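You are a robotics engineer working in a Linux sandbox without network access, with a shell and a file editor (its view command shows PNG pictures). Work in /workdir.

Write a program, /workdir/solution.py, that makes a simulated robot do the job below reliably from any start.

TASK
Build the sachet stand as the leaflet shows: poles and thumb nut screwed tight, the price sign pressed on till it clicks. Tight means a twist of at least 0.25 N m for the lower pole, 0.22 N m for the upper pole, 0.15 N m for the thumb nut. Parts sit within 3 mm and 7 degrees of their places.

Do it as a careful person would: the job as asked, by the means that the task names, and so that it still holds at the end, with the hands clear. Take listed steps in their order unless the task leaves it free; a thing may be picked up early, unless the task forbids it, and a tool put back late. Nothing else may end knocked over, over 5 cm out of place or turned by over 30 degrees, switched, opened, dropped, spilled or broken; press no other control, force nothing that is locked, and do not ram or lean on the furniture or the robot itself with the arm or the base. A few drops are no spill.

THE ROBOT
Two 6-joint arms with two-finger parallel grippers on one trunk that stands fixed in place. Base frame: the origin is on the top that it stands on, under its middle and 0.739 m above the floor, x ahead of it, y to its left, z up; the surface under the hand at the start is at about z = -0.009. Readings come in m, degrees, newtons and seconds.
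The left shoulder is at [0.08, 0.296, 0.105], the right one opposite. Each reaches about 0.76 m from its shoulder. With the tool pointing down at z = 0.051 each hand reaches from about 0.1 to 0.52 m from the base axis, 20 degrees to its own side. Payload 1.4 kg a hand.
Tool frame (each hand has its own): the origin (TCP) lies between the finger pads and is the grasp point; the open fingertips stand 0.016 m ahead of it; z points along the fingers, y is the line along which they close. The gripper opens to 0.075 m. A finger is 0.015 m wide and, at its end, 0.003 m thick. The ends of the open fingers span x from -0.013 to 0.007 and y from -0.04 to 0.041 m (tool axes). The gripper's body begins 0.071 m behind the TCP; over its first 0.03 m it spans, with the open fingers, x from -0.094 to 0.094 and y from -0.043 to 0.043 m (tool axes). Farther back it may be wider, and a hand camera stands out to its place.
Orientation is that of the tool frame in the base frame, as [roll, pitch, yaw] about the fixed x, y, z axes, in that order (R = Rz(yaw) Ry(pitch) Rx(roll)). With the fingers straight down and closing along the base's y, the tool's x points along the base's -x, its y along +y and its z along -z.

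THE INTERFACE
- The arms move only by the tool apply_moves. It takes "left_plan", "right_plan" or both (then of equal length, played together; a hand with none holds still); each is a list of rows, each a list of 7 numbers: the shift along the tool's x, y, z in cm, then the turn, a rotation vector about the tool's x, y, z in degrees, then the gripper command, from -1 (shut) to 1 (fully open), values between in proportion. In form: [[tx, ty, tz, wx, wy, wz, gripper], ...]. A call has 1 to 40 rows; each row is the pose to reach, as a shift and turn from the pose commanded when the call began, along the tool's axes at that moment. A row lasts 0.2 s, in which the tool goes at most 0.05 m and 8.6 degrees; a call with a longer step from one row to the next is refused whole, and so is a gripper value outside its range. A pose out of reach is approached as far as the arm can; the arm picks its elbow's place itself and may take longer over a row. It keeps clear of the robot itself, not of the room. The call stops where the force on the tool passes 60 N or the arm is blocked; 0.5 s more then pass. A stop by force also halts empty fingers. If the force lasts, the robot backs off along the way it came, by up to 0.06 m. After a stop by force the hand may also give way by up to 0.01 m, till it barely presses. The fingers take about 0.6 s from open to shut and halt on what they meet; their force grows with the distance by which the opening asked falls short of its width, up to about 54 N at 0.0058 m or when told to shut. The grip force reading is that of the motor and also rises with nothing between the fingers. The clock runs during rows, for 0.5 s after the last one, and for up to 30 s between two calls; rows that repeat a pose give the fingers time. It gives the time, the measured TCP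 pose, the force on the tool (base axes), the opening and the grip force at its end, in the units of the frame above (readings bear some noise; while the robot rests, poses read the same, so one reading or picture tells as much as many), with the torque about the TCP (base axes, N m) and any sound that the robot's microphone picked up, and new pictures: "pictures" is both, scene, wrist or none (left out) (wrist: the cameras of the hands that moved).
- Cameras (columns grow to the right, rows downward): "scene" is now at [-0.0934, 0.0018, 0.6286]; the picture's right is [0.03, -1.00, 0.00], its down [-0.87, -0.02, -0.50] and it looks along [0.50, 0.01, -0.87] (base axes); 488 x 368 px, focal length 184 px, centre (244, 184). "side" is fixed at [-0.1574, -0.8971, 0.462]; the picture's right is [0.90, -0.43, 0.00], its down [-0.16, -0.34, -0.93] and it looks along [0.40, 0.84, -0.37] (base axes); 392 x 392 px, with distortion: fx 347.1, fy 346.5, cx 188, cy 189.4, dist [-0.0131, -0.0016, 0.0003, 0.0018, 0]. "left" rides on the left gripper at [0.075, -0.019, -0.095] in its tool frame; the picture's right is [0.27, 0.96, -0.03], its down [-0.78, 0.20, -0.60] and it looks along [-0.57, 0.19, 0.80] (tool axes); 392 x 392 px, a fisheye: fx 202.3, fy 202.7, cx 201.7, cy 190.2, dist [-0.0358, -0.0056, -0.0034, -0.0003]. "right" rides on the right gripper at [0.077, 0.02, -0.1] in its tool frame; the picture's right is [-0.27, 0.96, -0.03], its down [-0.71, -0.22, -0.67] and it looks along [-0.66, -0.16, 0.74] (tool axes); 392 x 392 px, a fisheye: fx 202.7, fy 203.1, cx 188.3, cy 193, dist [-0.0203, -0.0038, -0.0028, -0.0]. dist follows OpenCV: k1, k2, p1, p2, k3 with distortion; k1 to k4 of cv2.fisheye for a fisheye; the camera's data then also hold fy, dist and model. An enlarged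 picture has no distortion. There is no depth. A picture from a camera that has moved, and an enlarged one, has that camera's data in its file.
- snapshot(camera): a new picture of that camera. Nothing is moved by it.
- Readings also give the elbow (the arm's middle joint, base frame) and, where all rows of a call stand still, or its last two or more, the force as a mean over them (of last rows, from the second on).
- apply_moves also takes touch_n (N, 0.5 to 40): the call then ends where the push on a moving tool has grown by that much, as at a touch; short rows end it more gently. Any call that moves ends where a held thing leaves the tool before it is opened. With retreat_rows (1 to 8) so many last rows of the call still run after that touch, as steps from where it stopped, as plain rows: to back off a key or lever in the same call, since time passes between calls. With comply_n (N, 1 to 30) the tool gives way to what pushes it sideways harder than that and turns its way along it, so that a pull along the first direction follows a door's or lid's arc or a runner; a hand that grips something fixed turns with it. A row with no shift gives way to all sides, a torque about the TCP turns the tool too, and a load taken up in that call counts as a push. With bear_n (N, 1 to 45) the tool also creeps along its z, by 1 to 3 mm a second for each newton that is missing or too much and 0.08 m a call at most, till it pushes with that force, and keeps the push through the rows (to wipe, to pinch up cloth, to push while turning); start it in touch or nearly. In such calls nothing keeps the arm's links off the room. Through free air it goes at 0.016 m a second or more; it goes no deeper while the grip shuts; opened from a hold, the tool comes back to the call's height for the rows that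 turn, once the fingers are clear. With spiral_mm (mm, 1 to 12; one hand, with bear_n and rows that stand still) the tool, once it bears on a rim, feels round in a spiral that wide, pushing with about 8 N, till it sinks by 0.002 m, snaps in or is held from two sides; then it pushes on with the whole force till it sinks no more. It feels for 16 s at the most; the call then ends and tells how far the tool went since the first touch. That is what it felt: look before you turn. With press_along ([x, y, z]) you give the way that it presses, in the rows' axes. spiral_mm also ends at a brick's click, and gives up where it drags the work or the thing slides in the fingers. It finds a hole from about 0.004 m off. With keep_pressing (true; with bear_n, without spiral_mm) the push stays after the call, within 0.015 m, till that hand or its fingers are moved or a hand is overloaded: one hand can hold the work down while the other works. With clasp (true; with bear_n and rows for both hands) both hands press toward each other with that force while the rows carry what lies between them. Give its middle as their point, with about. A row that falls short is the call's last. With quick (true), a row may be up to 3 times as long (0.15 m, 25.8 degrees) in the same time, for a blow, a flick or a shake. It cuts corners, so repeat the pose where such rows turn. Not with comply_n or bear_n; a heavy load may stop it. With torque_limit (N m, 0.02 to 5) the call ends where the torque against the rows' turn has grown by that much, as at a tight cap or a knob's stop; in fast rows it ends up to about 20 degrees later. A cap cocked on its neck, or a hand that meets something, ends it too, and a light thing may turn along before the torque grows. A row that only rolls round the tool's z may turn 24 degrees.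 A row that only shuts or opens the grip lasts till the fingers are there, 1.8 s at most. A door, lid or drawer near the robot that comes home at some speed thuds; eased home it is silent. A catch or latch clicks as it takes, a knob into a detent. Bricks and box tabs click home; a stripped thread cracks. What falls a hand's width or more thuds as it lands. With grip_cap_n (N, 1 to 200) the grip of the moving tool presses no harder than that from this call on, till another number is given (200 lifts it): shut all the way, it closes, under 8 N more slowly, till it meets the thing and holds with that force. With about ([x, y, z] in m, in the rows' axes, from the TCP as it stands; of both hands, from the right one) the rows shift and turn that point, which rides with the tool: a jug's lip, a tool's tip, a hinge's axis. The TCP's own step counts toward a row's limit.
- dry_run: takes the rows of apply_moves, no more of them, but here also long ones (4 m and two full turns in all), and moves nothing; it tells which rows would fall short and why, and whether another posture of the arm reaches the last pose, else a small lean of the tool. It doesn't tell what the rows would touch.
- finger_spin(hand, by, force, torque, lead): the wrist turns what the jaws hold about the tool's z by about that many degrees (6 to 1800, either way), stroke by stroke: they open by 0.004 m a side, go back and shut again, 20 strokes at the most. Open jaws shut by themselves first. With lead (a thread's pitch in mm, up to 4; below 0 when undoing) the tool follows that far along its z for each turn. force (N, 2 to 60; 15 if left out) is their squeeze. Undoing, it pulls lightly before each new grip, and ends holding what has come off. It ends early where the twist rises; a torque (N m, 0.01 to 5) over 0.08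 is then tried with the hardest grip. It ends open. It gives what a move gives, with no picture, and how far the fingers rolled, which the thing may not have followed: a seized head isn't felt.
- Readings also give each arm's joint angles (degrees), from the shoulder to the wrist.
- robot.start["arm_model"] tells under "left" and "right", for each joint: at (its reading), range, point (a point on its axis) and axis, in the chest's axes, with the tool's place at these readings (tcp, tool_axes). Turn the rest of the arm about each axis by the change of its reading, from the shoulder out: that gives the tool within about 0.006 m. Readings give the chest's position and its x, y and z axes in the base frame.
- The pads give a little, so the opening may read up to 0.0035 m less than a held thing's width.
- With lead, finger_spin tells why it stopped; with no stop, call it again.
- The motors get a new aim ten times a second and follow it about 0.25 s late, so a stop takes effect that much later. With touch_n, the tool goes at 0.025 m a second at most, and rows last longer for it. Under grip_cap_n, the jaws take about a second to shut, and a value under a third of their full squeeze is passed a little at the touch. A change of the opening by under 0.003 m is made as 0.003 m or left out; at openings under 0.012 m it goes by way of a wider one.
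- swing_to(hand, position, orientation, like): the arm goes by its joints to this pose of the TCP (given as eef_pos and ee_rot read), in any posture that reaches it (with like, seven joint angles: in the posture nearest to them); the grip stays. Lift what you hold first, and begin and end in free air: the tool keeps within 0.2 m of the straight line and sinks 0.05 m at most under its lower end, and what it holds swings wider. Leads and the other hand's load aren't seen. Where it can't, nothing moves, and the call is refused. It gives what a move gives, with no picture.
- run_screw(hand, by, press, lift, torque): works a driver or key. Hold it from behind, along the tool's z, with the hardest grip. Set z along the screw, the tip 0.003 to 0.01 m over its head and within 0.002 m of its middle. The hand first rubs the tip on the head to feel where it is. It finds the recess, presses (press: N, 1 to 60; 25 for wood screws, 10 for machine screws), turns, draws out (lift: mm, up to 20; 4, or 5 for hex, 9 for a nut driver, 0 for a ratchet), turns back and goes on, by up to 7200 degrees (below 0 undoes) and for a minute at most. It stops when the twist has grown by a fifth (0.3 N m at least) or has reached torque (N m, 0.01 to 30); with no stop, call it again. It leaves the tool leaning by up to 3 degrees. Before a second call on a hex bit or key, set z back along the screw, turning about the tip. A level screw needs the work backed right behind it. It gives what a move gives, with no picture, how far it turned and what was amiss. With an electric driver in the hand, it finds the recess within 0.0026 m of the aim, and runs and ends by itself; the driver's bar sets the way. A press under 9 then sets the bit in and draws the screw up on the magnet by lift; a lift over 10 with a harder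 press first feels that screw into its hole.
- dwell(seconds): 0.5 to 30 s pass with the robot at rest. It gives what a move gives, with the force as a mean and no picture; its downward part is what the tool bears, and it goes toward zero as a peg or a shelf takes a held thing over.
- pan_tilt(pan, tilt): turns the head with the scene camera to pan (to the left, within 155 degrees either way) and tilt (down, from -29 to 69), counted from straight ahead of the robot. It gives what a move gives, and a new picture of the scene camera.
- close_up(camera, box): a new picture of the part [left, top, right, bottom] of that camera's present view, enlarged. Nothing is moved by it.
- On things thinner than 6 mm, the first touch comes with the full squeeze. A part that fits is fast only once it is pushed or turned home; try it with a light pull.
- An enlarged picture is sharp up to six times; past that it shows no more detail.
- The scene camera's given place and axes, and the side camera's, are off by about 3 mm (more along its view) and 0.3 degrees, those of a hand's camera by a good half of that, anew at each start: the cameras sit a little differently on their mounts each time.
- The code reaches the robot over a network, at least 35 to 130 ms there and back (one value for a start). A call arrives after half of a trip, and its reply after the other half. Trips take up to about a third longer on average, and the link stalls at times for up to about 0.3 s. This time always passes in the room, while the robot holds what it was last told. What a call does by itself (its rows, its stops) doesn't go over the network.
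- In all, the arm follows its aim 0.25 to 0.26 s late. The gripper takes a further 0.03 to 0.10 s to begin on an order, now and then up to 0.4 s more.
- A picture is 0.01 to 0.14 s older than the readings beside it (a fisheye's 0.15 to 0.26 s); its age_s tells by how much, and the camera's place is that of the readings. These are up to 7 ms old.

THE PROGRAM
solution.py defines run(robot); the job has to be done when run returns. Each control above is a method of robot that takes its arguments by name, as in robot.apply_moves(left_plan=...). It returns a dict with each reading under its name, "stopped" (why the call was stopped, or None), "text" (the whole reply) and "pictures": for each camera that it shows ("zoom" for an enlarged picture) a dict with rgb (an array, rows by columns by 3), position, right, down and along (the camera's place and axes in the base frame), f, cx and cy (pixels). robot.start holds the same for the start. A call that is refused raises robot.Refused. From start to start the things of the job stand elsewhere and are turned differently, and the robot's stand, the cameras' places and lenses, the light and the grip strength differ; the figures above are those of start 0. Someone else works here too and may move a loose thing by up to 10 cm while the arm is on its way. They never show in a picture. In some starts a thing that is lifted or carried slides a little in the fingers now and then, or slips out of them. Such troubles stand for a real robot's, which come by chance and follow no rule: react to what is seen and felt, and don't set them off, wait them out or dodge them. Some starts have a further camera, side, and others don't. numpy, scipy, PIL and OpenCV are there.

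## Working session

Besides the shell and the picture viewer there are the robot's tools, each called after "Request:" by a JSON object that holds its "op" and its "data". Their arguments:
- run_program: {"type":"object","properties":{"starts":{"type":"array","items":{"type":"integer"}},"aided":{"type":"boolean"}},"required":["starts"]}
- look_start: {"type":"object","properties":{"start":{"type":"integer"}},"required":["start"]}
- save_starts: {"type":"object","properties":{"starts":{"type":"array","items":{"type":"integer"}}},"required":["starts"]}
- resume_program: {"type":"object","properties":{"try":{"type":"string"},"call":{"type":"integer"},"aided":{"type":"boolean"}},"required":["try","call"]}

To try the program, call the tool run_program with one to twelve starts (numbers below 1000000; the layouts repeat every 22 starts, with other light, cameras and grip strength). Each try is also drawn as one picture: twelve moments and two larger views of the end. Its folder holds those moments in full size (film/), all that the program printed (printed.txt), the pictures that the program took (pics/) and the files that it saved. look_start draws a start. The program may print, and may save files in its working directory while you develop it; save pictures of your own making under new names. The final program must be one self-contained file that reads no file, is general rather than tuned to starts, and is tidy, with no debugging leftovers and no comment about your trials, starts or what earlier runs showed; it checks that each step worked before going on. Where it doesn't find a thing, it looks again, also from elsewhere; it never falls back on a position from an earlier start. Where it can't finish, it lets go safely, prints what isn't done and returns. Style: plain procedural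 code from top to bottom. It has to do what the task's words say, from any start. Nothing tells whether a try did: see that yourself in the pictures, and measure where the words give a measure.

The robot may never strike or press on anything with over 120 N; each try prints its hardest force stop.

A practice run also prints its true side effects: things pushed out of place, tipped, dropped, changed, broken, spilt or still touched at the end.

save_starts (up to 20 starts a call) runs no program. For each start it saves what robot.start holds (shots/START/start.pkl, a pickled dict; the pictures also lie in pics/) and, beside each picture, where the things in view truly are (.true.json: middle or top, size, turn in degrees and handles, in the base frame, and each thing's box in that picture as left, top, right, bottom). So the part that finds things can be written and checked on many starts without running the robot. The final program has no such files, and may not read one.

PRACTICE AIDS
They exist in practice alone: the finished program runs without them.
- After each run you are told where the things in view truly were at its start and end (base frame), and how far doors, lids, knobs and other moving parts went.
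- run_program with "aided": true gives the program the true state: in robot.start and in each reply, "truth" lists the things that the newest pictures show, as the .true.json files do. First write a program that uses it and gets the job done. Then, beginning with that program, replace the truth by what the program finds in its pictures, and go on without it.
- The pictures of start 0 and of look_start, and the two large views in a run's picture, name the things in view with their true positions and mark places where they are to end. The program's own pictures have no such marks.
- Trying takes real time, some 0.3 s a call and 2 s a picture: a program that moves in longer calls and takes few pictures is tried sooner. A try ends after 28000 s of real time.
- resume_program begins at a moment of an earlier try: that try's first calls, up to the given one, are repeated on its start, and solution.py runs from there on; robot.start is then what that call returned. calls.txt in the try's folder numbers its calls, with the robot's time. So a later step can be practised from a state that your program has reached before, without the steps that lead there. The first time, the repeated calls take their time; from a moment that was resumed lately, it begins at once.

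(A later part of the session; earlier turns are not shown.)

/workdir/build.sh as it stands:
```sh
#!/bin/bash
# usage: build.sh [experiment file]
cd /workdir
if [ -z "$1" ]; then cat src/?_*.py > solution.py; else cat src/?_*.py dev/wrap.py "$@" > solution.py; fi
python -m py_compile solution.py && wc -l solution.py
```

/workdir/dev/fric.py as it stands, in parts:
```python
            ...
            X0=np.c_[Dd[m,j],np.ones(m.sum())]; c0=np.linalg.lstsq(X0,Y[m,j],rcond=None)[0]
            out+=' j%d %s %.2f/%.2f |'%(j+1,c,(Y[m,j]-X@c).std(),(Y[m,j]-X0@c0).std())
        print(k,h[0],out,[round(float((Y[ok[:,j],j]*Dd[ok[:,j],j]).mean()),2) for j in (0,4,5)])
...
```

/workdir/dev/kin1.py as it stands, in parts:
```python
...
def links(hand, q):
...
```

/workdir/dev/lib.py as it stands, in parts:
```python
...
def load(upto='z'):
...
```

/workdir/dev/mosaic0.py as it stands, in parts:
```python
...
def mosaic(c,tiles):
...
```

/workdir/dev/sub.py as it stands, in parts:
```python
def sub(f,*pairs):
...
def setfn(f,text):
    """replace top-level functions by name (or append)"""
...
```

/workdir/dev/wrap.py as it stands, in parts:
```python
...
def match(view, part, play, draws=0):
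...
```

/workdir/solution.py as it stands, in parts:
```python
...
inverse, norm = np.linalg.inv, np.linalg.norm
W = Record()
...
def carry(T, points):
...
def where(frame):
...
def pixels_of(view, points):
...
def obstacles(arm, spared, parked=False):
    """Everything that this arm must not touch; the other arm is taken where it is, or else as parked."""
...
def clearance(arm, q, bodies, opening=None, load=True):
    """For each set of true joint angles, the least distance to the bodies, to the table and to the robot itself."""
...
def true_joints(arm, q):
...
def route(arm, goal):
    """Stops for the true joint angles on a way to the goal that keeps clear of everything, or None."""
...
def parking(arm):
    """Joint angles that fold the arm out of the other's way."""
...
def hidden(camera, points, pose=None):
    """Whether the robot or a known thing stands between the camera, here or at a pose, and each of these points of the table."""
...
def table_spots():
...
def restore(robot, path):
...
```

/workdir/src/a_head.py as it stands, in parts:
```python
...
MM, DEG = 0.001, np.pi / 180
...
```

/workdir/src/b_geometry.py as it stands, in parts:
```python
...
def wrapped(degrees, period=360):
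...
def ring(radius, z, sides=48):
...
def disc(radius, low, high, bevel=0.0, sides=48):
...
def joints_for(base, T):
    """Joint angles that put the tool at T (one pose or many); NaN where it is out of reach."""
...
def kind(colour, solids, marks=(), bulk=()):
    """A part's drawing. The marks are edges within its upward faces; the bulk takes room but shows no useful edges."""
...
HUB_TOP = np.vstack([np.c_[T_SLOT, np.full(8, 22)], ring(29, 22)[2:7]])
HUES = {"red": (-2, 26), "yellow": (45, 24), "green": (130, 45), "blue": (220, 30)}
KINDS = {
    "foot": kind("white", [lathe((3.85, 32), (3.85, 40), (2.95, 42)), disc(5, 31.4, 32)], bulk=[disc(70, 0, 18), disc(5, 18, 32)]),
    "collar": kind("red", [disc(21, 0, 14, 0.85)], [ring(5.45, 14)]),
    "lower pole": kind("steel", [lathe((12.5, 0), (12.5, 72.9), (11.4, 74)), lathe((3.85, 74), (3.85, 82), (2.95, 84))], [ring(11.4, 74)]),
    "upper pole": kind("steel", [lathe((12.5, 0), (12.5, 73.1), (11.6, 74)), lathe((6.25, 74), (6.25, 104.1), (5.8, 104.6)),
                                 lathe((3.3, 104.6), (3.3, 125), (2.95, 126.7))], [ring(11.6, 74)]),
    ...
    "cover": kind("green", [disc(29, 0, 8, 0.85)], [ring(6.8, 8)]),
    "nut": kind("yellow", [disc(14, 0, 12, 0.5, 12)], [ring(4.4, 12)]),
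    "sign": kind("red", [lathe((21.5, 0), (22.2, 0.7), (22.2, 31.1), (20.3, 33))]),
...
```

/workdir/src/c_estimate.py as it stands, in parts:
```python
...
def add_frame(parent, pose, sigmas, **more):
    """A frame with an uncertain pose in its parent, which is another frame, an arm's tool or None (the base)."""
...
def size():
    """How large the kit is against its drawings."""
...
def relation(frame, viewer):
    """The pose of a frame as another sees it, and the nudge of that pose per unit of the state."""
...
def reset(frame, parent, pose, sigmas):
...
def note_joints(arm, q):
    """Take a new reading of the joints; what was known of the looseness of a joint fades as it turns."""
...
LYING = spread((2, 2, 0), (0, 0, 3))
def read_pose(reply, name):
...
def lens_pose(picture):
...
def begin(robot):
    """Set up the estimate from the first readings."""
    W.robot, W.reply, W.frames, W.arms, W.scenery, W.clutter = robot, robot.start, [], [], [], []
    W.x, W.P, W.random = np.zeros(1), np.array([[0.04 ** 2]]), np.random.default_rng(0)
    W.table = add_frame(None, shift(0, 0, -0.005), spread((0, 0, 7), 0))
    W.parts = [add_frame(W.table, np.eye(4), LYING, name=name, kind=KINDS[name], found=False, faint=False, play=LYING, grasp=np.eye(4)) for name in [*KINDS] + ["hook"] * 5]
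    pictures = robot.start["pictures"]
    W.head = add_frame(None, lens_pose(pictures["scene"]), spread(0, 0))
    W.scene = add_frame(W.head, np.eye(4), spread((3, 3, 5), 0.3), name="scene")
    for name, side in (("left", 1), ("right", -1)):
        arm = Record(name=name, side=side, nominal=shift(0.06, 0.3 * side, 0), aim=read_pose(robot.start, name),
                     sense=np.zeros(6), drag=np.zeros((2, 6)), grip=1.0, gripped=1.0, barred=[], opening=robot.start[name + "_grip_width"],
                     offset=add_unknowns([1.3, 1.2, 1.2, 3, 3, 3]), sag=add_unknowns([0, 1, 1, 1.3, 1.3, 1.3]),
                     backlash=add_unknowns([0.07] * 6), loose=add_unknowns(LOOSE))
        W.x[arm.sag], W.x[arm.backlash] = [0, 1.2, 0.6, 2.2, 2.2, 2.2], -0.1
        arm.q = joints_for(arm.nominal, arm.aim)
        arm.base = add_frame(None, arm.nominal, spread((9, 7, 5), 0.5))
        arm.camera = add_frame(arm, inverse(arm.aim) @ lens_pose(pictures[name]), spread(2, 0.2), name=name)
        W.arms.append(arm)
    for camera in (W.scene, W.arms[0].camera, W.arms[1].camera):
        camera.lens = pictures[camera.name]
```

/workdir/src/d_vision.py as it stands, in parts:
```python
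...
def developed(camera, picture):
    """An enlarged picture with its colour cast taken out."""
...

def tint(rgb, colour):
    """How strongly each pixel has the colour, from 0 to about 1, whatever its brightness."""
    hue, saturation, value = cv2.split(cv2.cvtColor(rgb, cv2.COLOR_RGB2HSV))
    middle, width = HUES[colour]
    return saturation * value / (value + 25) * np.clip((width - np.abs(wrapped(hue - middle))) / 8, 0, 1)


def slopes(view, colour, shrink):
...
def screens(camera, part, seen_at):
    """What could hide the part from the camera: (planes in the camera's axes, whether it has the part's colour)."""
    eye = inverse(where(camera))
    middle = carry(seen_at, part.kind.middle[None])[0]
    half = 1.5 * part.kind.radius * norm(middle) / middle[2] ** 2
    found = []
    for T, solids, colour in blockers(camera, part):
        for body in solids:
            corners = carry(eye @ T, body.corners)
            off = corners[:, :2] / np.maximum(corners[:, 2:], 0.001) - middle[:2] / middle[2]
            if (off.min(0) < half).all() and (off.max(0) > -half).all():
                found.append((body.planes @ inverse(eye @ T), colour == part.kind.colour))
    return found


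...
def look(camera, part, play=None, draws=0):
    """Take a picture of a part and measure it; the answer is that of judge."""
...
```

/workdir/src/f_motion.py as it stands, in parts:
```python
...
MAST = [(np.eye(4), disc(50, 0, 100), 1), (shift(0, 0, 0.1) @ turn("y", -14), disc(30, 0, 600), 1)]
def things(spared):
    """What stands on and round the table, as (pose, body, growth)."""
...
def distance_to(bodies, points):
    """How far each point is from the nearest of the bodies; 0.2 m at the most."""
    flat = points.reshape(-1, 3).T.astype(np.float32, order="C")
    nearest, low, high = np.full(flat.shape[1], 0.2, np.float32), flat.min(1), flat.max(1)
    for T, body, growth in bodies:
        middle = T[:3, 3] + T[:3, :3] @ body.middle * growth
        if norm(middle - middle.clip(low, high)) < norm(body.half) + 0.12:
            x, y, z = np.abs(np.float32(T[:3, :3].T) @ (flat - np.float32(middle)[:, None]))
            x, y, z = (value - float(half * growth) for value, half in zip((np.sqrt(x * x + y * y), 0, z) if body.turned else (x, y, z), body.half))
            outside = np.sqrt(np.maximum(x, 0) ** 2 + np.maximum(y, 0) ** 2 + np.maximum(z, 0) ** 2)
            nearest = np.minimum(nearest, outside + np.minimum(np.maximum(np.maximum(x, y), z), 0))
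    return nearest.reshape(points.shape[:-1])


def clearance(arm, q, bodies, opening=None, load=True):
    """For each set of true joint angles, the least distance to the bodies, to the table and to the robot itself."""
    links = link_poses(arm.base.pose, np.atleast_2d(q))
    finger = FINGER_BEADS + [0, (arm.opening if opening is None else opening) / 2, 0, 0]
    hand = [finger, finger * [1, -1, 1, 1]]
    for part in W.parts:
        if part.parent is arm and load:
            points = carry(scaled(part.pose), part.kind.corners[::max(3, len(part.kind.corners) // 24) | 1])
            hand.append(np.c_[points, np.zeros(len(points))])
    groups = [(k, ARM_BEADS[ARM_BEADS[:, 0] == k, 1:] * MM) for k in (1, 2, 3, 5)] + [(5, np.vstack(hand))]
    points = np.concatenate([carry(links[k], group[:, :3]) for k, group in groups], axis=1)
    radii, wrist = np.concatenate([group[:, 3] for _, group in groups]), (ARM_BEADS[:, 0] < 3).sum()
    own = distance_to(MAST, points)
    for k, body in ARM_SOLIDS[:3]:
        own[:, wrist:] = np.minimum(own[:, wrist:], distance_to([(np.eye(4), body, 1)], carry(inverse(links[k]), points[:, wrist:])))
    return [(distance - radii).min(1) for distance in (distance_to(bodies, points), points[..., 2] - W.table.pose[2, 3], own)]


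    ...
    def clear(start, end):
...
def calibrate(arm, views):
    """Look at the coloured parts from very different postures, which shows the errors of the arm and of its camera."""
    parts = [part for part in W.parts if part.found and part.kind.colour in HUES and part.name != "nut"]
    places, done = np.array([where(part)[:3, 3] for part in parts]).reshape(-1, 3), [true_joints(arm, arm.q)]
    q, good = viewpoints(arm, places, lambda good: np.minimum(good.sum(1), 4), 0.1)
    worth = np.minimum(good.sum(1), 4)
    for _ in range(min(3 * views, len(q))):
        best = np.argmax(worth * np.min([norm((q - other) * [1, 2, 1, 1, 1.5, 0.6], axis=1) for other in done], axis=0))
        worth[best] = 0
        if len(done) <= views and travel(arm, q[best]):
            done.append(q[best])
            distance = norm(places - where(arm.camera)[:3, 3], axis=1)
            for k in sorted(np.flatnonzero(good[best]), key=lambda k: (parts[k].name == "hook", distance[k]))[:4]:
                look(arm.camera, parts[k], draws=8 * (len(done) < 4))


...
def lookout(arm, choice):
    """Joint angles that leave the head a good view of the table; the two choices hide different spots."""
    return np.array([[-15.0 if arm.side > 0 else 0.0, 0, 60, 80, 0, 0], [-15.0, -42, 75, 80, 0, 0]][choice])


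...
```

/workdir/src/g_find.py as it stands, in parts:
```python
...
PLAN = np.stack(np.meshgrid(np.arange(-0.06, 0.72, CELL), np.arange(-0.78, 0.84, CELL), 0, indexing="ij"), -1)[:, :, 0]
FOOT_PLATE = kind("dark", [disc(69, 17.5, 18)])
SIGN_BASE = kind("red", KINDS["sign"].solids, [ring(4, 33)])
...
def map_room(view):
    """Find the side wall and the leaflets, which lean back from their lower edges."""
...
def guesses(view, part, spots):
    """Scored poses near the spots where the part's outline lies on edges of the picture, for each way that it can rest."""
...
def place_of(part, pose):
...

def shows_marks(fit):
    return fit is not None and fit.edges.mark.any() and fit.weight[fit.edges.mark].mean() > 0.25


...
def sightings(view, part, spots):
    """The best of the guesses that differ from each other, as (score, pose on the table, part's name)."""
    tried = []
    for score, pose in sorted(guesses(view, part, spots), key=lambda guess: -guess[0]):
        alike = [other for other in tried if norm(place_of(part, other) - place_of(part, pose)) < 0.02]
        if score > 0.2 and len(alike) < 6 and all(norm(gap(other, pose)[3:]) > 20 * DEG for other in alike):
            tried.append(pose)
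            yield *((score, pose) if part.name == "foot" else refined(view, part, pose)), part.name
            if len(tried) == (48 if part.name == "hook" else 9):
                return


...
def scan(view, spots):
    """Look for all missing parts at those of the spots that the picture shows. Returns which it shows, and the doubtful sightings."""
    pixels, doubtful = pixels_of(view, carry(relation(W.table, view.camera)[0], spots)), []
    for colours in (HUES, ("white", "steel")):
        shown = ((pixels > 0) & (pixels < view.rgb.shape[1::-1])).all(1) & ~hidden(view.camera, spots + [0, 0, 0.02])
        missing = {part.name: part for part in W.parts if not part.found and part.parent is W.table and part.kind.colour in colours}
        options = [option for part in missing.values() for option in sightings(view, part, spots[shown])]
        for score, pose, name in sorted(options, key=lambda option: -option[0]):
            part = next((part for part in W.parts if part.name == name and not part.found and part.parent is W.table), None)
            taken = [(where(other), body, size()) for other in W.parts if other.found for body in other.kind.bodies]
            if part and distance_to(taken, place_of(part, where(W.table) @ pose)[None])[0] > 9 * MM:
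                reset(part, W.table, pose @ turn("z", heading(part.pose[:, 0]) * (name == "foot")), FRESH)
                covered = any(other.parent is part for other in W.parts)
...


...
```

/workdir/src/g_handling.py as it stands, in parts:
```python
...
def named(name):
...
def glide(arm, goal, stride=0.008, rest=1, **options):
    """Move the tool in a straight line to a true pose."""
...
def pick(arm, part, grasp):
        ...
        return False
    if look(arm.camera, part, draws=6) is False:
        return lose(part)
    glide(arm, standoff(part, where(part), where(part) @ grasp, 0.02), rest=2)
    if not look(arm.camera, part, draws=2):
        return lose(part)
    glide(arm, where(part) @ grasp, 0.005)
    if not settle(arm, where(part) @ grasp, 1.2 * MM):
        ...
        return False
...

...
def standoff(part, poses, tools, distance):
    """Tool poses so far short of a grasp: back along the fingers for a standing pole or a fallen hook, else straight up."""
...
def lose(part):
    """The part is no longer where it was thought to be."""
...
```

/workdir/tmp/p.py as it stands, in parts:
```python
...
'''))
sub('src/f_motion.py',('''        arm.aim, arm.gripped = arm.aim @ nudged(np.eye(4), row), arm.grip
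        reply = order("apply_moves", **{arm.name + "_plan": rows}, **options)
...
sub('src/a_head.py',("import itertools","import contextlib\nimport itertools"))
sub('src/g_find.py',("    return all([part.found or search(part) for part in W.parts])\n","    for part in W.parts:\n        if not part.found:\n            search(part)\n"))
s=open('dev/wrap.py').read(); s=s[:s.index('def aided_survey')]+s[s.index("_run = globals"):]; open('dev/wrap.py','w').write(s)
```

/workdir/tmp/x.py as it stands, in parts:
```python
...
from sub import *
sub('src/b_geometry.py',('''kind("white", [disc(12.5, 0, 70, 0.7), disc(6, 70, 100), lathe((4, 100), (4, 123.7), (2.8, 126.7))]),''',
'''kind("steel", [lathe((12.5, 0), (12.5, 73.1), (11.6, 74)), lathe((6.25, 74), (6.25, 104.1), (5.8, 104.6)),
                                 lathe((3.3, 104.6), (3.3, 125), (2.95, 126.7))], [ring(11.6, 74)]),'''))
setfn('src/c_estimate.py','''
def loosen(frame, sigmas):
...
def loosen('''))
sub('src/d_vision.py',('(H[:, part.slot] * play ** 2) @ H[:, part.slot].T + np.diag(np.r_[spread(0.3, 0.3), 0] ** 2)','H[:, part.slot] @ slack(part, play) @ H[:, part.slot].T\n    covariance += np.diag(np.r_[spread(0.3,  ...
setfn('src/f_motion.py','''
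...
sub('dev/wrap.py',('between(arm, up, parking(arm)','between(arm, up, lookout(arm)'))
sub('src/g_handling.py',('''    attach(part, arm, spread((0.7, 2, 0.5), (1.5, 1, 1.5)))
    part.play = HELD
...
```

View /workdir/tmp/a.png

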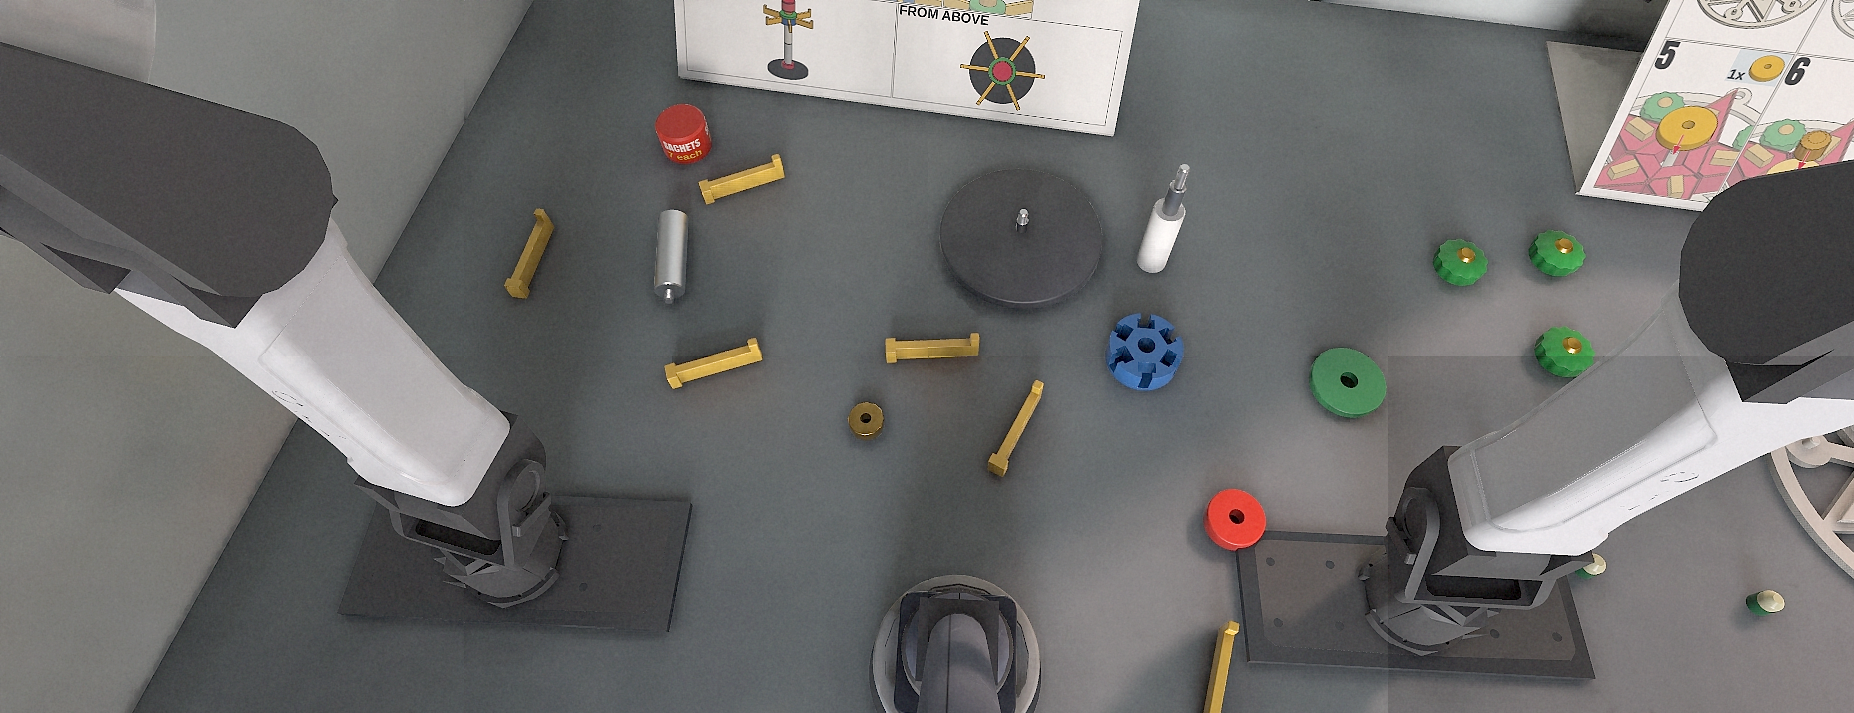

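```bash
cd /workdir && ./dv 019_start11 0 140 'nut|STEP|PLAN|stopped' 160 | grep -v "fit " | head -60; ./dv 019_start11 120 140 . 200 | grep -v -E "fit |MARK|OPTION"; python - <<'E'
import pickle,cv2,numpy as np,glob
exec(open('solution.py').read())
import sys; sys.path.insert(0,'dev'); import lib
ims=[]
for f in sorted(glob.glob('runs/019_start11/scan_*.pkl')):
    restore(None,f); v=W.view
    v.camera=[c for c in (W.scene,W.arms[0].camera,W.arms[1].camera) if c.name==v.camera.name][0]
    print(f[-8:-4],v.camera.name,v.rgb.shape, end='; ')
E
```

```text
[11] MARK nut .54 [.15 -.25 0.] .72 .46
[11] MARK nut .33 [.21 .07 .01] False .33
[11] MARK nut .43 [.39 .36 .01] False .43
[11] MARK nut .33 [.15 .05 .01] False .33
[11] MARK nut .31 [.21 .13 .01] False .31
[11] MARK nut .41 [.6 -.54 .01] .1 .49
[11] MARK nut .27 [.4 -.19 .01] .09 .32
[11] MARK nut .39 [.41 .27 .01] False .39
[11] MARK nut .25 [.31 .19 .01] False .25
[11] OPTION nut .54 [.15 -.25 0.] 13 1.0 False
[11] OPTION nut .41 [.6 -.54 .01] 137 .0 False
[57] TRUTH thumb nut [.148,-.245,.0] yaw -78.0 tilt 0 [-.006,.006]
[57] SEARCH nut
[67] MARK nut .5 [.15 -.25 -0.] .47 .48
[67] MARK nut .36 [.6 -.54 .01] .33 .37
[67] MARK nut .37 [.6 -.54 .01] .27 .4
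[67] MARK nut .28 [.15 -.25 .01] .2 .3
[67] MARK nut .25 [.15 -.25 .01] .3 .23
[67] MARK nut .37 [.21 .07 .01] False .39
[67] MARK nut .36 [.15 .05 .01] False .38
[67] MARK nut .36 [.4 -.19 .01] .16 .41
[67] MARK nut .39 [.21 .13 .01] False .42
[67] OPTION nut .5 [.15 -.25 -0.] 11 1.0 False
[67] OPTION nut .37 [.6 -.54 .01] 98 .0 False
[67] OPTION nut .36 [.6 -.54 .01] 102 .0 False
[67] OPTION nut .28 [.15 -.25 .01] 143 .0 False
[67] OPTION nut .25 [.15 -.25 .01] 126 .0 False
[77] MARK nut .51 [.15 -.25 -0.] .47 .49
[77] MARK nut .36 [.6 -.54 .01] .34 .36
[77] MARK nut .25 [.15 -.25 .01] .11 .29
[77] MARK nut .37 [.6 -.54 .01] .28 .39
[77] MARK nut .26 [.14 -.25 .01] .08 .3
[77] MARK nut .36 [.4 -.19 .01] .2 .42
[77] MARK nut .37 [.21 .07 .01] False .39
[77] MARK nut .53 [.39 .36 .01] False .57
[77] MARK nut .36 [.15 .05 .01] False .38
[77] OPTION nut .51 [.15 -.25 -0.] 13 1.0 False
[77] OPTION nut .37 [.6 -.54 .01] 98 .0 False
[77] OPTION nut .36 [.6 -.54 .01] 103 .0 False
[77] OPTION nut .26 [.14 -.25 .01] 121 .0 False
[77] OPTION nut .25 [.15 -.25 .01] 148 .0 False
[85] MARK nut .51 [.15 -.25 -0.] .48 .48
[85] MARK nut .35 [.6 -.54 .01] .33 .36
[85] MARK nut .37 [.6 -.54 .01] .28 .4
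[85] MARK nut .29 [.15 -.25 .01] .2 .31
[85] MARK nut .26 [.14 -.25 .01] .08 .31
[85] MARK nut .37 [.4 -.19 .01] .13 .44
[85] MARK nut .39 [.21 .13 .01] False .42
[85] MARK nut .37 [.21 .07 .01] False .4
[85] MARK nut .36 [.15 .05 .01] False .37
[85] OPTION nut .51 [.15 -.25 -0.] 12 1.0 False
[85] OPTION nut .37 [.6 -.54 .01] 97 .0 False
[85] OPTION nut .35 [.6 -.54 .01] 103 .0 False
[85] OPTION nut .29 [.15 -.25 .01] 143 .0 False
[85] OPTION nut .26 [.14 -.25 .01] 122 .0 False
[93] MARK nut .51 [.15 -.25 0.] .47 .48
[93] MARK nut .35 [.6 -.54 .01] .33 .36
[93] MARK nut .37 [.6 -.54 .01] .28 .39
[93] MARK nut .29 [.15 -.25 .01] .2 .31
[93] MARK nut .24 [.14 -.25 .01] .07 .28
[134] CMP foot [-3.8 -6.4 19.3] yaw -0/-79 tilt 0
[134] CMP collar [-3.1 -6.8 3.1] yaw 5/-59 tilt 0
[134] CMP lower pole [.6 -2.5 2.8] yaw 94/96 tilt 90
[134] CMP upper pole [-2.9 -6.7 3.3] yaw 10/-114 tilt 0
[134] CMP hub [-1.7 -7.5 3.3] yaw -24/36 tilt 0
[134] CMP hook [-2.3 -6.4 2.6] yaw -32/-32 tilt 0
[134] CMP cover [-2.9 -5.4 2.9] yaw -15/-41 tilt 0
[134] CMP sign [-3.4 -6. 3.1] yaw -5/45 tilt 0
[134] CMP hook [-2.4 -6.1 2.6] yaw -98/-98 tilt 0
[134] CMP hook [-3. -6.6 2.6] yaw 23/24 tilt 0
[134] CMP hook [-3.1 -7.1 2.5] yaw 84/84 tilt 0
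[134] CMP hook [-3.1 -7.6 2.6] yaw -66/-66 tilt 0
[134] CMP hook [-2.2 -6.1 2.7] yaw 122/122 tilt 0
[134] size 1.050588305886437 table -.0032852126305899037
[134] PLAN collar 4.9 left -.98 False
[134] PLAN collar 4.9 left -.98 False
[134] PLAN collar 4.9 left -.98 False
[134] PLAN collar 4.9 left -.98 False
[134] PLAN collar 4.9 left -.98 False
[134] PLAN collar 4.9 left -.98 False
[134] PLAN collar 4.9 left -.98 False
[134] PLAN collar 4.9 left -.98 False
[134] PLAN collar 4.9 left -.98 False
[134] PLAN collar 4.9 left -.98 False
[134] PLAN collar 4.9 left -.98 False
[134] PLAN collar 4.9 left -.98 False
[134] PLAN collar 4.9 left -.98 False
[134] PLAN collar 4.9 left -.98 False
[134] PLAN collar 4.9 left -.98 False
[134] PLAN collar 4.9 left -.98 False
[134] PLAN collar 4.9 left -.98 False
[134] PLAN collar 4.9 left -.98 False
[134] PLAN collar 4.9 left -.98 False
[134] PLAN collar 4.9 left -.98 False
[134] PLAN collar 4.9 left -.98 False
[134] PLAN collar 4.9 left -.98 False
[134] PLAN collar 4.9 left -.98 False
[134] PLAN collar 4.9 left -.98 False
[134] STEP collar False
[134] PLAN collar 4.9 left -.98 False
[134] PLAN collar 4.9 left -.98 False
[134] PLAN collar 4.9 left -.98 False
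[134] PLAN collar 4.9 left -.98 False
[134] PLAN collar 4.9 left -.98 False
[134] PLAN collar 4.9 left -.98 False
[134] PLAN collar 4.9 left -.98 False
[134] PLAN collar 4.9 left -.98 False
[134] PLAN collar 4.9 left -.98 False
[134] PLAN collar 4.9 left -.98 False
[134] PLAN collar 4.9 left -.98 False
[134] PLAN collar 4.9 left -.98 False
[134] PLAN collar 4.9 left -.98 False
[134] PLAN collar 4.9 left -.98 False
[134] PLAN collar 4.9 left -.98 False
[134] PLAN collar 4.9 left -.98 False
[134] PLAN collar 4.9 left -.98 False
[134] PLAN collar 4.9 left -.98 False
[134] PLAN collar 4.9 left -.98 False
[134] PLAN collar 4.9 left -.98 False
[134] PLAN collar 4.9 left -.98 False
[134] PLAN collar 4.9 left -.98 False
[134] PLAN collar 4.9 left -.98 False
[134] PLAN collar 4.9 left -.98 False
[134] STEP collar False
[134] PLAN collar 4.9 left -.98 False
[134] PLAN collar 4.9 left -.98 False
[134] PLAN collar 4.9 left -.98 False
[134] PLAN collar 4.9 left -.98 False
[134] PLAN collar 4.9 left -.98 False
[134] PLAN collar 4.9 left -.98 False
[134] PLAN collar 4.9 left -.98 False
[134] PLAN collar 4.9 left -.98 False
[134] PLAN collar 4.9 left -.98 False
[134] PLAN collar 4.9 left -.98 False
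[134] PLAN collar 4.9 left -.98 False
[134] PLAN collar 4.9 left -.98 False
[134] PLAN collar 4.9 left -.98 False
[134] PLAN collar 4.9 left -.98 False
[134] PLAN collar 4.9 left -.98 False
[134] PLAN collar 4.9 left -.98 False
[134] PLAN collar 4.9 left -.98 False
[134] PLAN collar 4.9 left -.98 False
[134] PLAN collar 4.9 left -.98 False
[134] PLAN collar 4.9 left -.98 False
[134] PLAN collar 4.9 left -.98 False
[134] PLAN collar 4.9 left -.98 False
[134] PLAN collar 4.9 left -.98 False
[134] PLAN collar 4.9 left -.98 False
[134] STEP collar False
[134] PLAN collar 4.9 left -.98 False
[134] PLAN collar 4.9 left -.98 False
[134] PLAN collar 4.9 left -.98 False
[134] PLAN collar 4.9 left -.98 False
[134] PLAN collar 4.9 left -.98 False
[134] PLAN collar 4.9 left -.98 False
[134] PLAN collar 4.9 left -.98 False
[134] PLAN collar 4.9 left -.98 False
[134] PLAN collar 4.9 left -.98 False
[134] PLAN collar 4.9 left -.98 False
[134] PLAN collar 4.9 left -.98 False
[134] PLAN collar 4.9 left -.98 False
[134] PLAN collar 4.9 left -.98 False
[134] PLAN collar 4.9 left -.98 False
[134] PLAN collar 4.9 left -.98 False
[134] PLAN collar 4.9 left -.98 False
[134] PLAN collar 4.9 left -.98 False
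[134] PLAN collar 4.9 left -.98 False
[134] PLAN collar 4.9 left -.98 False
[134] PLAN collar 4.9 left -.98 False
[134] PLAN collar 4.9 left -.98 False
[134] PLAN collar 4.9 left -.98 False
[134] PLAN collar 4.9 left -.98 False
[134] PLAN collar 4.9 left -.98 False
[134] STEP collar False
[134] PLAN collar 4.9 left -.98 False
[134] PLAN collar 4.9 left -.98 False
[134] PLAN collar 4.9 left -.98 False
[134] PLAN collar 4.9 left -.98 False
[134] PLAN collar 4.9 left -.98 False
[134] PLAN collar 4.9 left -.98 False
[134] PLAN collar 4.9 left -.98 False
[134] PLAN collar 4.9 left -.98 False
[134] PLAN collar 4.9 left -.98 False
[134] PLAN collar 4.9 left -.98 False
[134] PLAN collar 4.9 left -.98 False
[134] PLAN collar 4.9 left -.98 False
[134] PLAN collar 4.9 left -.98 False
[134] PLAN collar 4.9 left -.98 False
[134] PLAN collar 4.9 left -.98 False
[134] PLAN collar 4.9 left -.98 False
[134] PLAN collar 4.9 left -.98 False
[134] PLAN collar 4.9 left -.98 False
[134] PLAN collar 4.9 left -.98 False
[134] PLAN collar 4.9 left -.98 False
[134] PLAN collar 4.9 left -.98 False
[134] PLAN collar 4.9 left -.98 False
[134] PLAN collar 4.9 left -.98 False
[134] PLAN collar 4.9 left -.98 False
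[134] STEP collar False
[134] PLAN collar 4.9 left -.98 False
[134] PLAN collar 4.9 left -.98 False
[134] PLAN collar 4.9 left -.98 False
[134] PLAN collar 4.9 left -.98 False
[134] PLAN collar 4.9 left -.98 False
[134] PLAN collar 4.9 left -.98 False
[134] PLAN collar 4.9 left -.98 False
[134] PLAN collar 4.9 left -.98 False
[134] PLAN collar 4.9 left -.98 False
[134] PLAN collar 4.9 left -.98 False
[134] PLAN collar 4.9 left -.98 False
[134] PLAN collar 4.9 left -.98 False
[134] PLAN collar 4.9 left -.98 False
[134] PLAN collar 4.9 left -.98 False
[134] PLAN collar 4.9 left -.98 False
[134] PLAN collar 4.9 left -.98 False
[134] PLAN collar 4.9 left -.98 False
[134] PLAN collar 4.9 left -.98 False
[134] PLAN collar 4.9 left -.98 False
[134] PLAN collar 4.9 left -.98 False
[134] PLAN collar 4.9 left -.98 False
[134] PLAN collar 4.9 left -.98 False
[134] PLAN collar 4.9 left -.98 False
[134] PLAN collar 4.9 left -.98 False
[134] STEP collar False
0011 scene (713, 1854, 3); 0067 scene (713, 1854, 3); 0077 scene (713, 1854, 3); 0085 scene (713, 1854, 3); 0093 scene (713, 1854, 3); 0101 scene (713, 1854, 3); 0109 scene (713, 1854, 3); 0117 scene (713, 1854, 3); 0125 scene (713, 1854, 3); 0133 scene (713, 1854, 3); 
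```

```bash
cd /workdir && ./dv 019_start11 57 70 'mv' 200; python - <<'E'
import pickle,cv2,numpy as np,glob,time
exec(open('solution.py').read())
restore(None,'runs/019_start11/ck_0134.pkl')
for a in W.arms:
    q=true_joints(a,a.q); print(a.name,q,[c.round(3) for c in clearance(a,np.array([q,parking(a)]),obstacles(a,()))])
    t=time.time(); print(route(a,parking(a)),time.time()-t)
restore(None,'runs/019_start11/scan_0011.pkl'); im=W.view.rgb
a=cv2.resize(im,None,fx=.6,fy=.6,interpolation=cv2.INTER_AREA)
u=pixels_of(W.view,carry(inverse(where(W.scene)),np.array([[.148,-.25,0.005]])))[0].astype(int)
b=cv2.resize(im[u[1]-40:u[1]+40,u[0]-40:u[0]+40],(a.shape[0],a.shape[0]),interpolation=cv2.INTER_CUBIC)
cv2.imwrite('tmp/a.png',np.hstack([a,b])[...,::-1])
E
```

```text
left [168.94 -24.86  77.52 196.49  -0.02 178.32] [array([0.09, 0.09]), array([0.12, 0.12]), array([0.02, 0.08])]
None 1.573927640914917
right [173.93 -25.26  77.26 191.31  11.11 177.55] [array([0.09, 0.09]), array([0.12, 0.12]), array([0.02, 0.08])]
None 1.518160104751587
```

View /workdir/tmp/a.png

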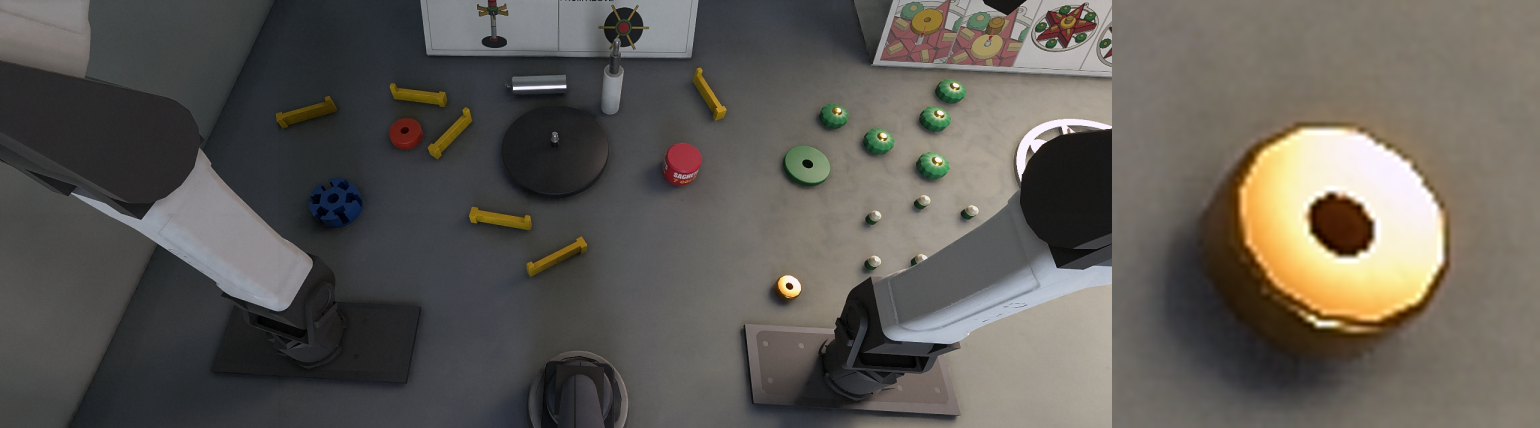

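```bash
cd /workdir && cat dev/sub.py && python - <<'E'
import sys; sys.path.insert(0,'dev')
from sub import *
sub('src/b_geometry.py',('''"yellow": (45, 24), "green"''','''"yellow": (45, 24), "brass": (45, 24), "green"'''),('''"nut": kind("yellow"''','''"nut": kind("brass"'''))
setfn('src/d_vision.py','''def tint(rgb, colour):
    """How strongly each pixel has the colour, from 0 to about 1, whatever its brightness. Brass is white where it glints."""
    hue, saturation, value = cv2.split(cv2.cvtColor(rgb, cv2.COLOR_RGB2HSV))
    middle, width = HUES[colour]
    level = saturation * value / (value + 25) * np.clip((width - np.abs(wrapped(hue - middle))) / 8, 0, 1)
    return np.maximum(level, np.clip((value - 215) / 45, 0, 0.7)) if colour == "brass" else level
''')
sub('src/d_vision.py',('colour == part.kind.colour))','HUES.get(colour, colour) == HUES.get(own, own)))'),
 ('''    found = []
    for T, solids''','''    found, own = [], part.kind.colour
    for T, solids'''))
sub('src/f_motion.py',('''    own = distance_to(MAST, points)
''','''    own = distance_to(MAST, points)
    own[:, -1] = np.minimum(own[:, -1], (inverse(links[0]) @ links[4])[:, 0, 3] - 0.04)  # the wrist stays ahead of the shoulder's axis
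'''),('and part.kind.colour in HUES and part.name != "nut"]','and part.kind.colour in HUES and part.kind.colour != "brass"]'))
E
python - <<'E'
import sys; sys.path.insert(0,'/workdir/dev')
import os; os.chdir('/workdir'); os.system('./build.sh dev/e4.py')
exec(open('solution.py').read())
restore(None,'runs/019_start11/scan_0067.pkl')
spots=table_spots(); spots=spots[norm(spots[:,:2]-[.34,0.05],axis=1)<.5]
def hid(qs):
    for a,q in zip(W.arms,qs): a.q=np.array(q,float)
    return hidden(W.scene,spots+[0,0,.02])
for p in W.parts: p.found=False
h0=hid([lookout(a,0) for a in W.arms]); print(len(spots),h0.sum())
res=[]
for k,a in enumerate(W.arms):
  side=spots[:,1]*a.side>0; res=[]
  for q1 in (-60,-45,-30,-15,0,15,30,45):
    for q2,q3 in ((-32,85),(-25,85),(-45,100),(-60,120),(-10,55)):
        q=np.array([q1,q2,q3,80,0,0.]); qs=[lookout(b,0) for b in W.arms]; qs[k]=q
        c=[float(x[0]) for x in clearance(a,q,things(()))]
        res.append(((hid(qs)&h0&side).sum(),(hid(qs)&side).sum(),q1,q2,q3,np.round(c,2).tolist()))
  print(a.name,(h0&side).sum()); [print(r) for r in sorted(res)[:8]]
  print([r for r in res if r[2]==-15])
E
```

```text
def sub(f,*pairs):
    s=open(f).read()
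    for a,b in pairs:
        assert a in s,(f,a); s=s.replace(a,b)
    open(f,'w').write(s)
def setfn(f,text):
    """replace top-level functions by name (or append)"""
    import re
    s=open(f).read()
    for blk in re.split(r'\n\n\n(?=def )',text.strip('\n')):
        name=re.match(r'def (\w+)',blk).group(1)
        m=re.search(r'^def %s\(.*?(?=\n\n\n\S|\Z)'%name,s,re.S|re.M)
        s=(s[:m.start()]+blk+s[m.end():]) if m else s.rstrip('\n')+'\n\n\n'+blk
    open(f,'w').write(s.rstrip('\n')+'\n')
2042 solution.py
619 69
left 54
(np.int64(25), np.int64(32), 15, -32, 85, [0.09, 0.11, 0.04])
(np.int64(26), np.int64(34), 0, -32, 85, [0.09, 0.11, 0.04])
(np.int64(26), np.int64(35), 30, -32, 85, [0.09, 0.11, 0.04])
(np.int64(28), np.int64(33), 15, -25, 85, [0.09, 0.11, 0.08])
(np.int64(29), np.int64(36), 0, -25, 85, [0.09, 0.11, 0.08])
(np.int64(32), np.int64(37), 30, -25, 85, [0.07, 0.11, 0.08])
(np.int64(32), np.int64(46), 45, -32, 85, [0.06, 0.11, 0.04])
(np.int64(32), np.int64(53), -15, -32, 85, [0.09, 0.11, 0.04])
[(np.int64(32), np.int64(53), -15, -32, 85, [0.09, 0.11, 0.04]), (np.int64(33), np.int64(62), -15, -25, 85, [0.09, 0.11, 0.08]), (np.int64(38), np.int64(81), -15, -45, 100, [0.08, 0.1, 0.0]), (np.int64(51), np.int64(88), -15, -60, 120, [0.06, 0.09, -0.03]), (np.int64(37), np.int64(39), -15, -10, 55, [0.1, 0.12, 0.1])]
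right 15
(np.int64(8), np.int64(8), -60, -10, 55, [0.1, 0.12, 0.1])
(np.int64(8), np.int64(8), -45, -32, 85, [0.09, 0.11, 0.04])
(np.int64(8), np.int64(8), -30, -32, 85, [0.09, 0.11, 0.04])
(np.int64(8), np.int64(8), -30, -25, 85, [0.09, 0.12, 0.08])
(np.int64(8), np.int64(9), -30, -45, 100, [0.08, 0.1, 0.0])
(np.int64(8), np.int64(12), -30, -60, 120, [0.06, 0.09, -0.03])
(np.int64(8), np.int64(15), -45, -45, 100, [0.08, 0.1, 0.0])
(np.int64(8), np.int64(17), -45, -60, 120, [0.06, 0.09, -0.03])
[(np.int64(10), np.int64(10), -15, -32, 85, [0.09, 0.11, 0.04]), (np.int64(10), np.int64(10), -15, -25, 85, [0.09, 0.12, 0.08]), (np.int64(10), np.int64(10), -15, -45, 100, [0.08, 0.1, 0.0]), (np.int64(10), np.int64(14), -15, -60, 120, [0.06, 0.09, -0.03]), (np.int64(12), np.int64(12), -15, -10, 55, [0.1, 0.12, 0.1])]
```

```bash
cd /workdir && python - <<'E'
import sys; sys.path.insert(0,'dev')
from sub import *
sub('src/f_motion.py',('[-15.0, -42, 75, 80, 0, 0]','[12.0 * arm.side, -30, 85, 80, 0, 0]'))
sub('src/c_estimate.py',('''    W.parts = [add_frame(W.table, np.eye(4), LYING, name=name, kind=KINDS[name], found=False, faint=False, play=LYING, grasp=np.eye(4)) for name in [*KINDS] + ["hook"] * 5]
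''','''    W.parts = [add_frame(W.table, np.eye(4), LYING, name=name, kind=KINDS[name], found=False, faint=False, refuted=[], play=LYING, grasp=np.eye(4))
               for name in [*KINDS] + ["hook"] * 5]
'''))
sub('src/g_find.py',('''    for colours in (HUES, ("white", "steel")):''','''    for colours in HUES, ("white", "steel"), ("steel",):'''),
('''        for score, pose, name in sorted(options, key=lambda option: -option[0]):
''','''        for score, pose, name in sorted(options, key=lambda option: 0.15 * times_refuted(*option[1:]) - option[0]):
'''),
('''            taken = [(where(other), body, size()) for other in W.parts if other.found for body in other.kind.bodies]
            if part and distance_to(taken, place_of(part, where(W.table) @ pose)[None])[0] > 9 * MM:
''','''            if part and is_open(view, place_of(part, pose)[None])[0]:
'''),
('''    tried = []
    for score, pose in sorted(guesses(view, part, spots), key=lambda guess: -guess[0]):
''','''    tried, ranked = [], sorted(guesses(view, part, spots), key=lambda guess: -guess[0])
    for score, pose in itertools.compress(ranked, ranked and is_open(view, np.array([place_of(part, pose) for _, pose in ranked]))):
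'''),
('''def shows_marks(fit):''','''def is_open(view, places):
    """Whether each of these places over the table is in plain view and not taken by a known part."""
    taken = [(relation(part, W.table)[0], body, size()) for part in W.parts if part.found for body in part.kind.bodies]
    return (distance_to(taken, places) > 9 * MM) & ~hidden(view.camera, places)


def times_refuted(pose, name):
    """How often a closer look has found no such part in this place."""
    return sum(norm(place_of(part, pose) - place) < 0.025 for part in W.parts if part.name == name for place in part.refuted)


def shows_marks(fit):'''))
sub('src/g_handling.py',('''    if look(arm.camera, part, draws=6) is False:
        return lose(part)
    glide(arm, standoff(part, where(part), where(part) @ grasp, 0.02), rest=2)
    if not look(arm.camera, part, draws=2):
        return lose(part)
''','''    seen = look(arm.camera, part, draws=6) is not False
    if seen:
        glide(arm, standoff(part, where(part), where(part) @ grasp, 0.02), rest=2)
    if not seen or not look(arm.camera, part, draws=2):
        part.refuted.append(place_of(part, relation(part, W.table)[0]))
        arm.barred.append(true_joints(arm, arm.q))
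        return lose(part)
'''))
E
cat > dev/pans.py <<'E'
import sys,time,glob,re; sys.path.insert(0,'dev')
from lib import *
from mosaic0 import mosaic
G=load(); globals().update(G); np.set_printoptions(precision=3,suppress=True,linewidth=170)
LOG=[]; G['dbg']=lambda *a: LOG.append(a)
def pan(k):
    """set W up for panorama k (int: run 007, str: scan pickle); returns view, truth"""
    LOG.clear()
    if isinstance(k,int):
        s,park_,c,tiles,log=pickle.load(open(f'runs/007_start{k}/log.pkl','rb'))
        begin(Record(start=s))
        for a in W.arms: note_joints(a,joints_for(a.nominal,read_pose(park_,a.name))); a.opening=park_[a.name+'_grip_width']
        W.head.pose=lens_pose(tiles[0]); view=developed(W.scene,mosaic(c,tiles)); map_room(view)
        return view,park_.get('truth') or c.get('truth') or s['truth']
    n,state=pickle.load(open(k,'rb')); vars(W).update(state)
    for p in W.parts: p.kind=KINDS[p.name]; p.refuted=getattr(p,'refuted',[])
    v=W.view; v.rgb=v.rgb.astype(np.float32)
    return v,state.get('truth')
ALL=list(range(12))+sorted(glob.glob('runs/*/scan_0011.pkl'))
E
cat > dev/tfoot.py <<'E'
from pans import *
shapes={'ring':FOOT_PLATE,'sil':kind('dark',[disc(70,0,18,1)]),'silm':kind('dark',[disc(70,0,18,1)],[ring(69,18)]),'st':kind('steel',[disc(69.5,17.5,18)])}
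for k in ALL[int(sys.argv[1])::2]:
    view,T=pan(k); sp=table_spots(); scan(view,sp); f=named('foot'); P=f.pose[:3,3].copy(); ok=f.found; f.found=False
    out='%s %s nut %s lp %s |'%(str(k)[-22:-14] or k,ok,[l[2] for l in LOG if l[:2]==('OPTION','nut')],[l[2] for l in LOG if l[:2]==('OPTION','lower pole')])
    sp=sp[~hidden(W.scene,sp+[0,0,.02])]
    for n,s in shapes.items():
        G['FOOT_PLATE']=s; g=list(guesses(view,f,sp))
        out+=' %s %.2f/%.2f'%(n,max(a for a,p in g if norm(p[:3,3]-P)<.02),max(a for a,p in g if norm(p[:3,3]-P)>.02))
    G['FOOT_PLATE']=shapes['ring']; print(out.replace('np.float64','').replace('np.float32',''),flush=True)
E
(python dev/tfoot.py 0 > tmp/o0 2>&1 & python dev/tfoot.py 1 > tmp/o1 2>&1; wait); cat tmp/o0 tmp/o1
```

```text
0 True nut [(0.79)] lp [(0.74)] | ring 0.66/0.36 sil 0.62/0.34 silm 0.68/0.41 st 0.76/0.44
2 True nut [(0.79)] lp [(0.74)] | ring 0.59/0.28 sil 0.55/0.29 silm 0.65/0.31 st 0.76/0.38
4 True nut [(0.83)] lp [(0.72)] | ring 0.58/0.28 sil 0.66/0.29 silm 0.62/0.30 st 0.75/0.35
6 True nut [(0.81)] lp [(0.66)] | ring 0.62/0.32 sil 0.62/0.30 silm 0.61/0.31 st 0.71/0.37
8 True nut [(0.8)] lp [(0.69)] | ring 0.57/0.37 sil 0.46/0.30 silm 0.56/0.38 st 0.68/0.45
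10 True nut [(0.8)] lp [(0.78)] | ring 0.76/0.44 sil 0.80/0.47 silm 0.70/0.49 st 0.90/0.53
_start11 True nut [(0.68)] lp [(0.73)] | ring 0.65/0.40 sil 0.54/0.40 silm 0.70/0.39 st 0.81/0.53
9_start7 True nut [(0.81)] lp [(0.76)] | ring 0.76/0.37 sil 0.55/0.39 silm 0.66/0.42 st 0.86/0.49
1 True nut [(0.81)] lp [(0.65)] | ring 0.57/0.32 sil 0.52/0.33 silm 0.60/0.37 st 0.78/0.41
3 True nut [(0.79)] lp [(0.68)] | ring 0.61/0.38 sil 0.68/0.34 silm 0.57/0.37 st 0.74/0.46
5 True nut [(0.74)] lp [(0.73)] | ring 0.66/0.39 sil 0.53/0.40 silm 0.63/0.43 st 0.76/0.46
7 True nut [(0.8)] lp [(0.75)] | ring 0.76/0.52 sil 0.57/0.48 silm 0.68/0.50 st 0.90/0.66
9 True nut [(0.77)] lp [(0.63)] | ring 0.46/0.36 sil 0.42/0.34 silm 0.48/0.37 st 0.57/0.44
11 True nut [(0.68)] lp [(0.74)] | ring 0.66/0.30 sil 0.54/0.29 silm 0.63/0.34 st 0.81/0.37
9_start3 True nut [(0.79)] lp [(0.67)] | ring 0.66/0.32 sil 0.74/0.31 silm 0.63/0.37 st 0.79/0.40
9_start9 True nut [(0.77)] lp [(0.52)] | ring 0.41/0.36 sil 0.44/0.36 silm 0.54/0.40 st 0.55/0.47
```

```bash
cd /workdir && cat > dev/tfoot.py <<'E'
from pans import *
shapes={'silm':kind('dark',[disc(70,0,18,1)],[ring(69,18)]),'st':kind('steel',[disc(69.5,17.5,18)])}
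for k in ALL[int(sys.argv[1])::2]:
    view,T=pan(k); sp=table_spots(); scan(view,sp); f=named('foot'); P=f.pose[:3,3].copy(); ok=f.found; f.found=False
    out='%s |'%(str(k)[-22:-14] or k)
    sp=sp[~hidden(W.scene,sp+[0,0,.02])]
    for n,s in shapes.items():
        G['FOOT_PLATE']=s; g=[]
        for a,p,_ in sightings(view,f,sp):
            reset(f,W.table,p,LYING); fit=match(view,f,LYING,0); g.append((a,fit.support if fit else 0,norm(p[:3,3]-P)<.02))
        for t in (True,False): out+=' %s %.2f+%.2f'%(n*t,*max([x for x in g if x[2]==t],key=lambda x:x[0]+x[1])[:2])
    G['FOOT_PLATE']=FOOT_PLATE; print(out,flush=True)
E
(python dev/tfoot.py 0 > tmp/o0 2>&1 & python dev/tfoot.py 1 > tmp/o1 2>&1; wait); cat tmp/o0 tmp/o1
```

```text
0 | silm 0.68+0.55  0.41+0.43 st 0.76+0.56  0.42+0.32
2 | silm 0.65+0.64  0.31+0.37 st 0.76+0.64  0.38+0.37
4 | silm 0.62+0.57  0.30+0.17 st 0.75+0.57  0.30+0.24
6 | silm 0.61+0.53  0.31+0.25 st 0.71+0.53  0.34+0.25
8 | silm 0.56+0.59  0.34+0.31 st 0.68+0.59  0.34+0.33
10 | silm 0.70+0.60  0.34+0.26 st 0.90+0.60  0.49+0.26
_start11 | silm 0.70+0.56  0.39+0.36 st 0.81+0.56  0.53+0.31
9_start7 | silm 0.66+0.58  0.36+0.42 st 0.86+0.58  0.49+0.21
1 | silm 0.60+0.59  0.34+0.42 st 0.78+0.59  0.41+0.46
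3 | silm 0.57+0.56  0.32+0.32 st 0.74+0.56  0.46+0.32
5 | silm 0.63+0.56  0.43+0.18 st 0.76+0.56  0.46+0.29
7 | silm 0.68+0.60  0.48+0.29 st 0.90+0.61  0.54+0.24
9 | silm 0.48+0.62  0.37+0.23 st 0.57+0.62  0.42+0.24
11 | silm 0.63+0.57  0.33+0.36 st 0.81+0.57  0.37+0.44
9_start3 | silm 0.63+0.55  0.30+0.40 st 0.79+0.55  0.40+0.22
9_start9 | silm 0.54+0.57  0.36+0.36 st 0.55+0.57  0.47+0.28
```

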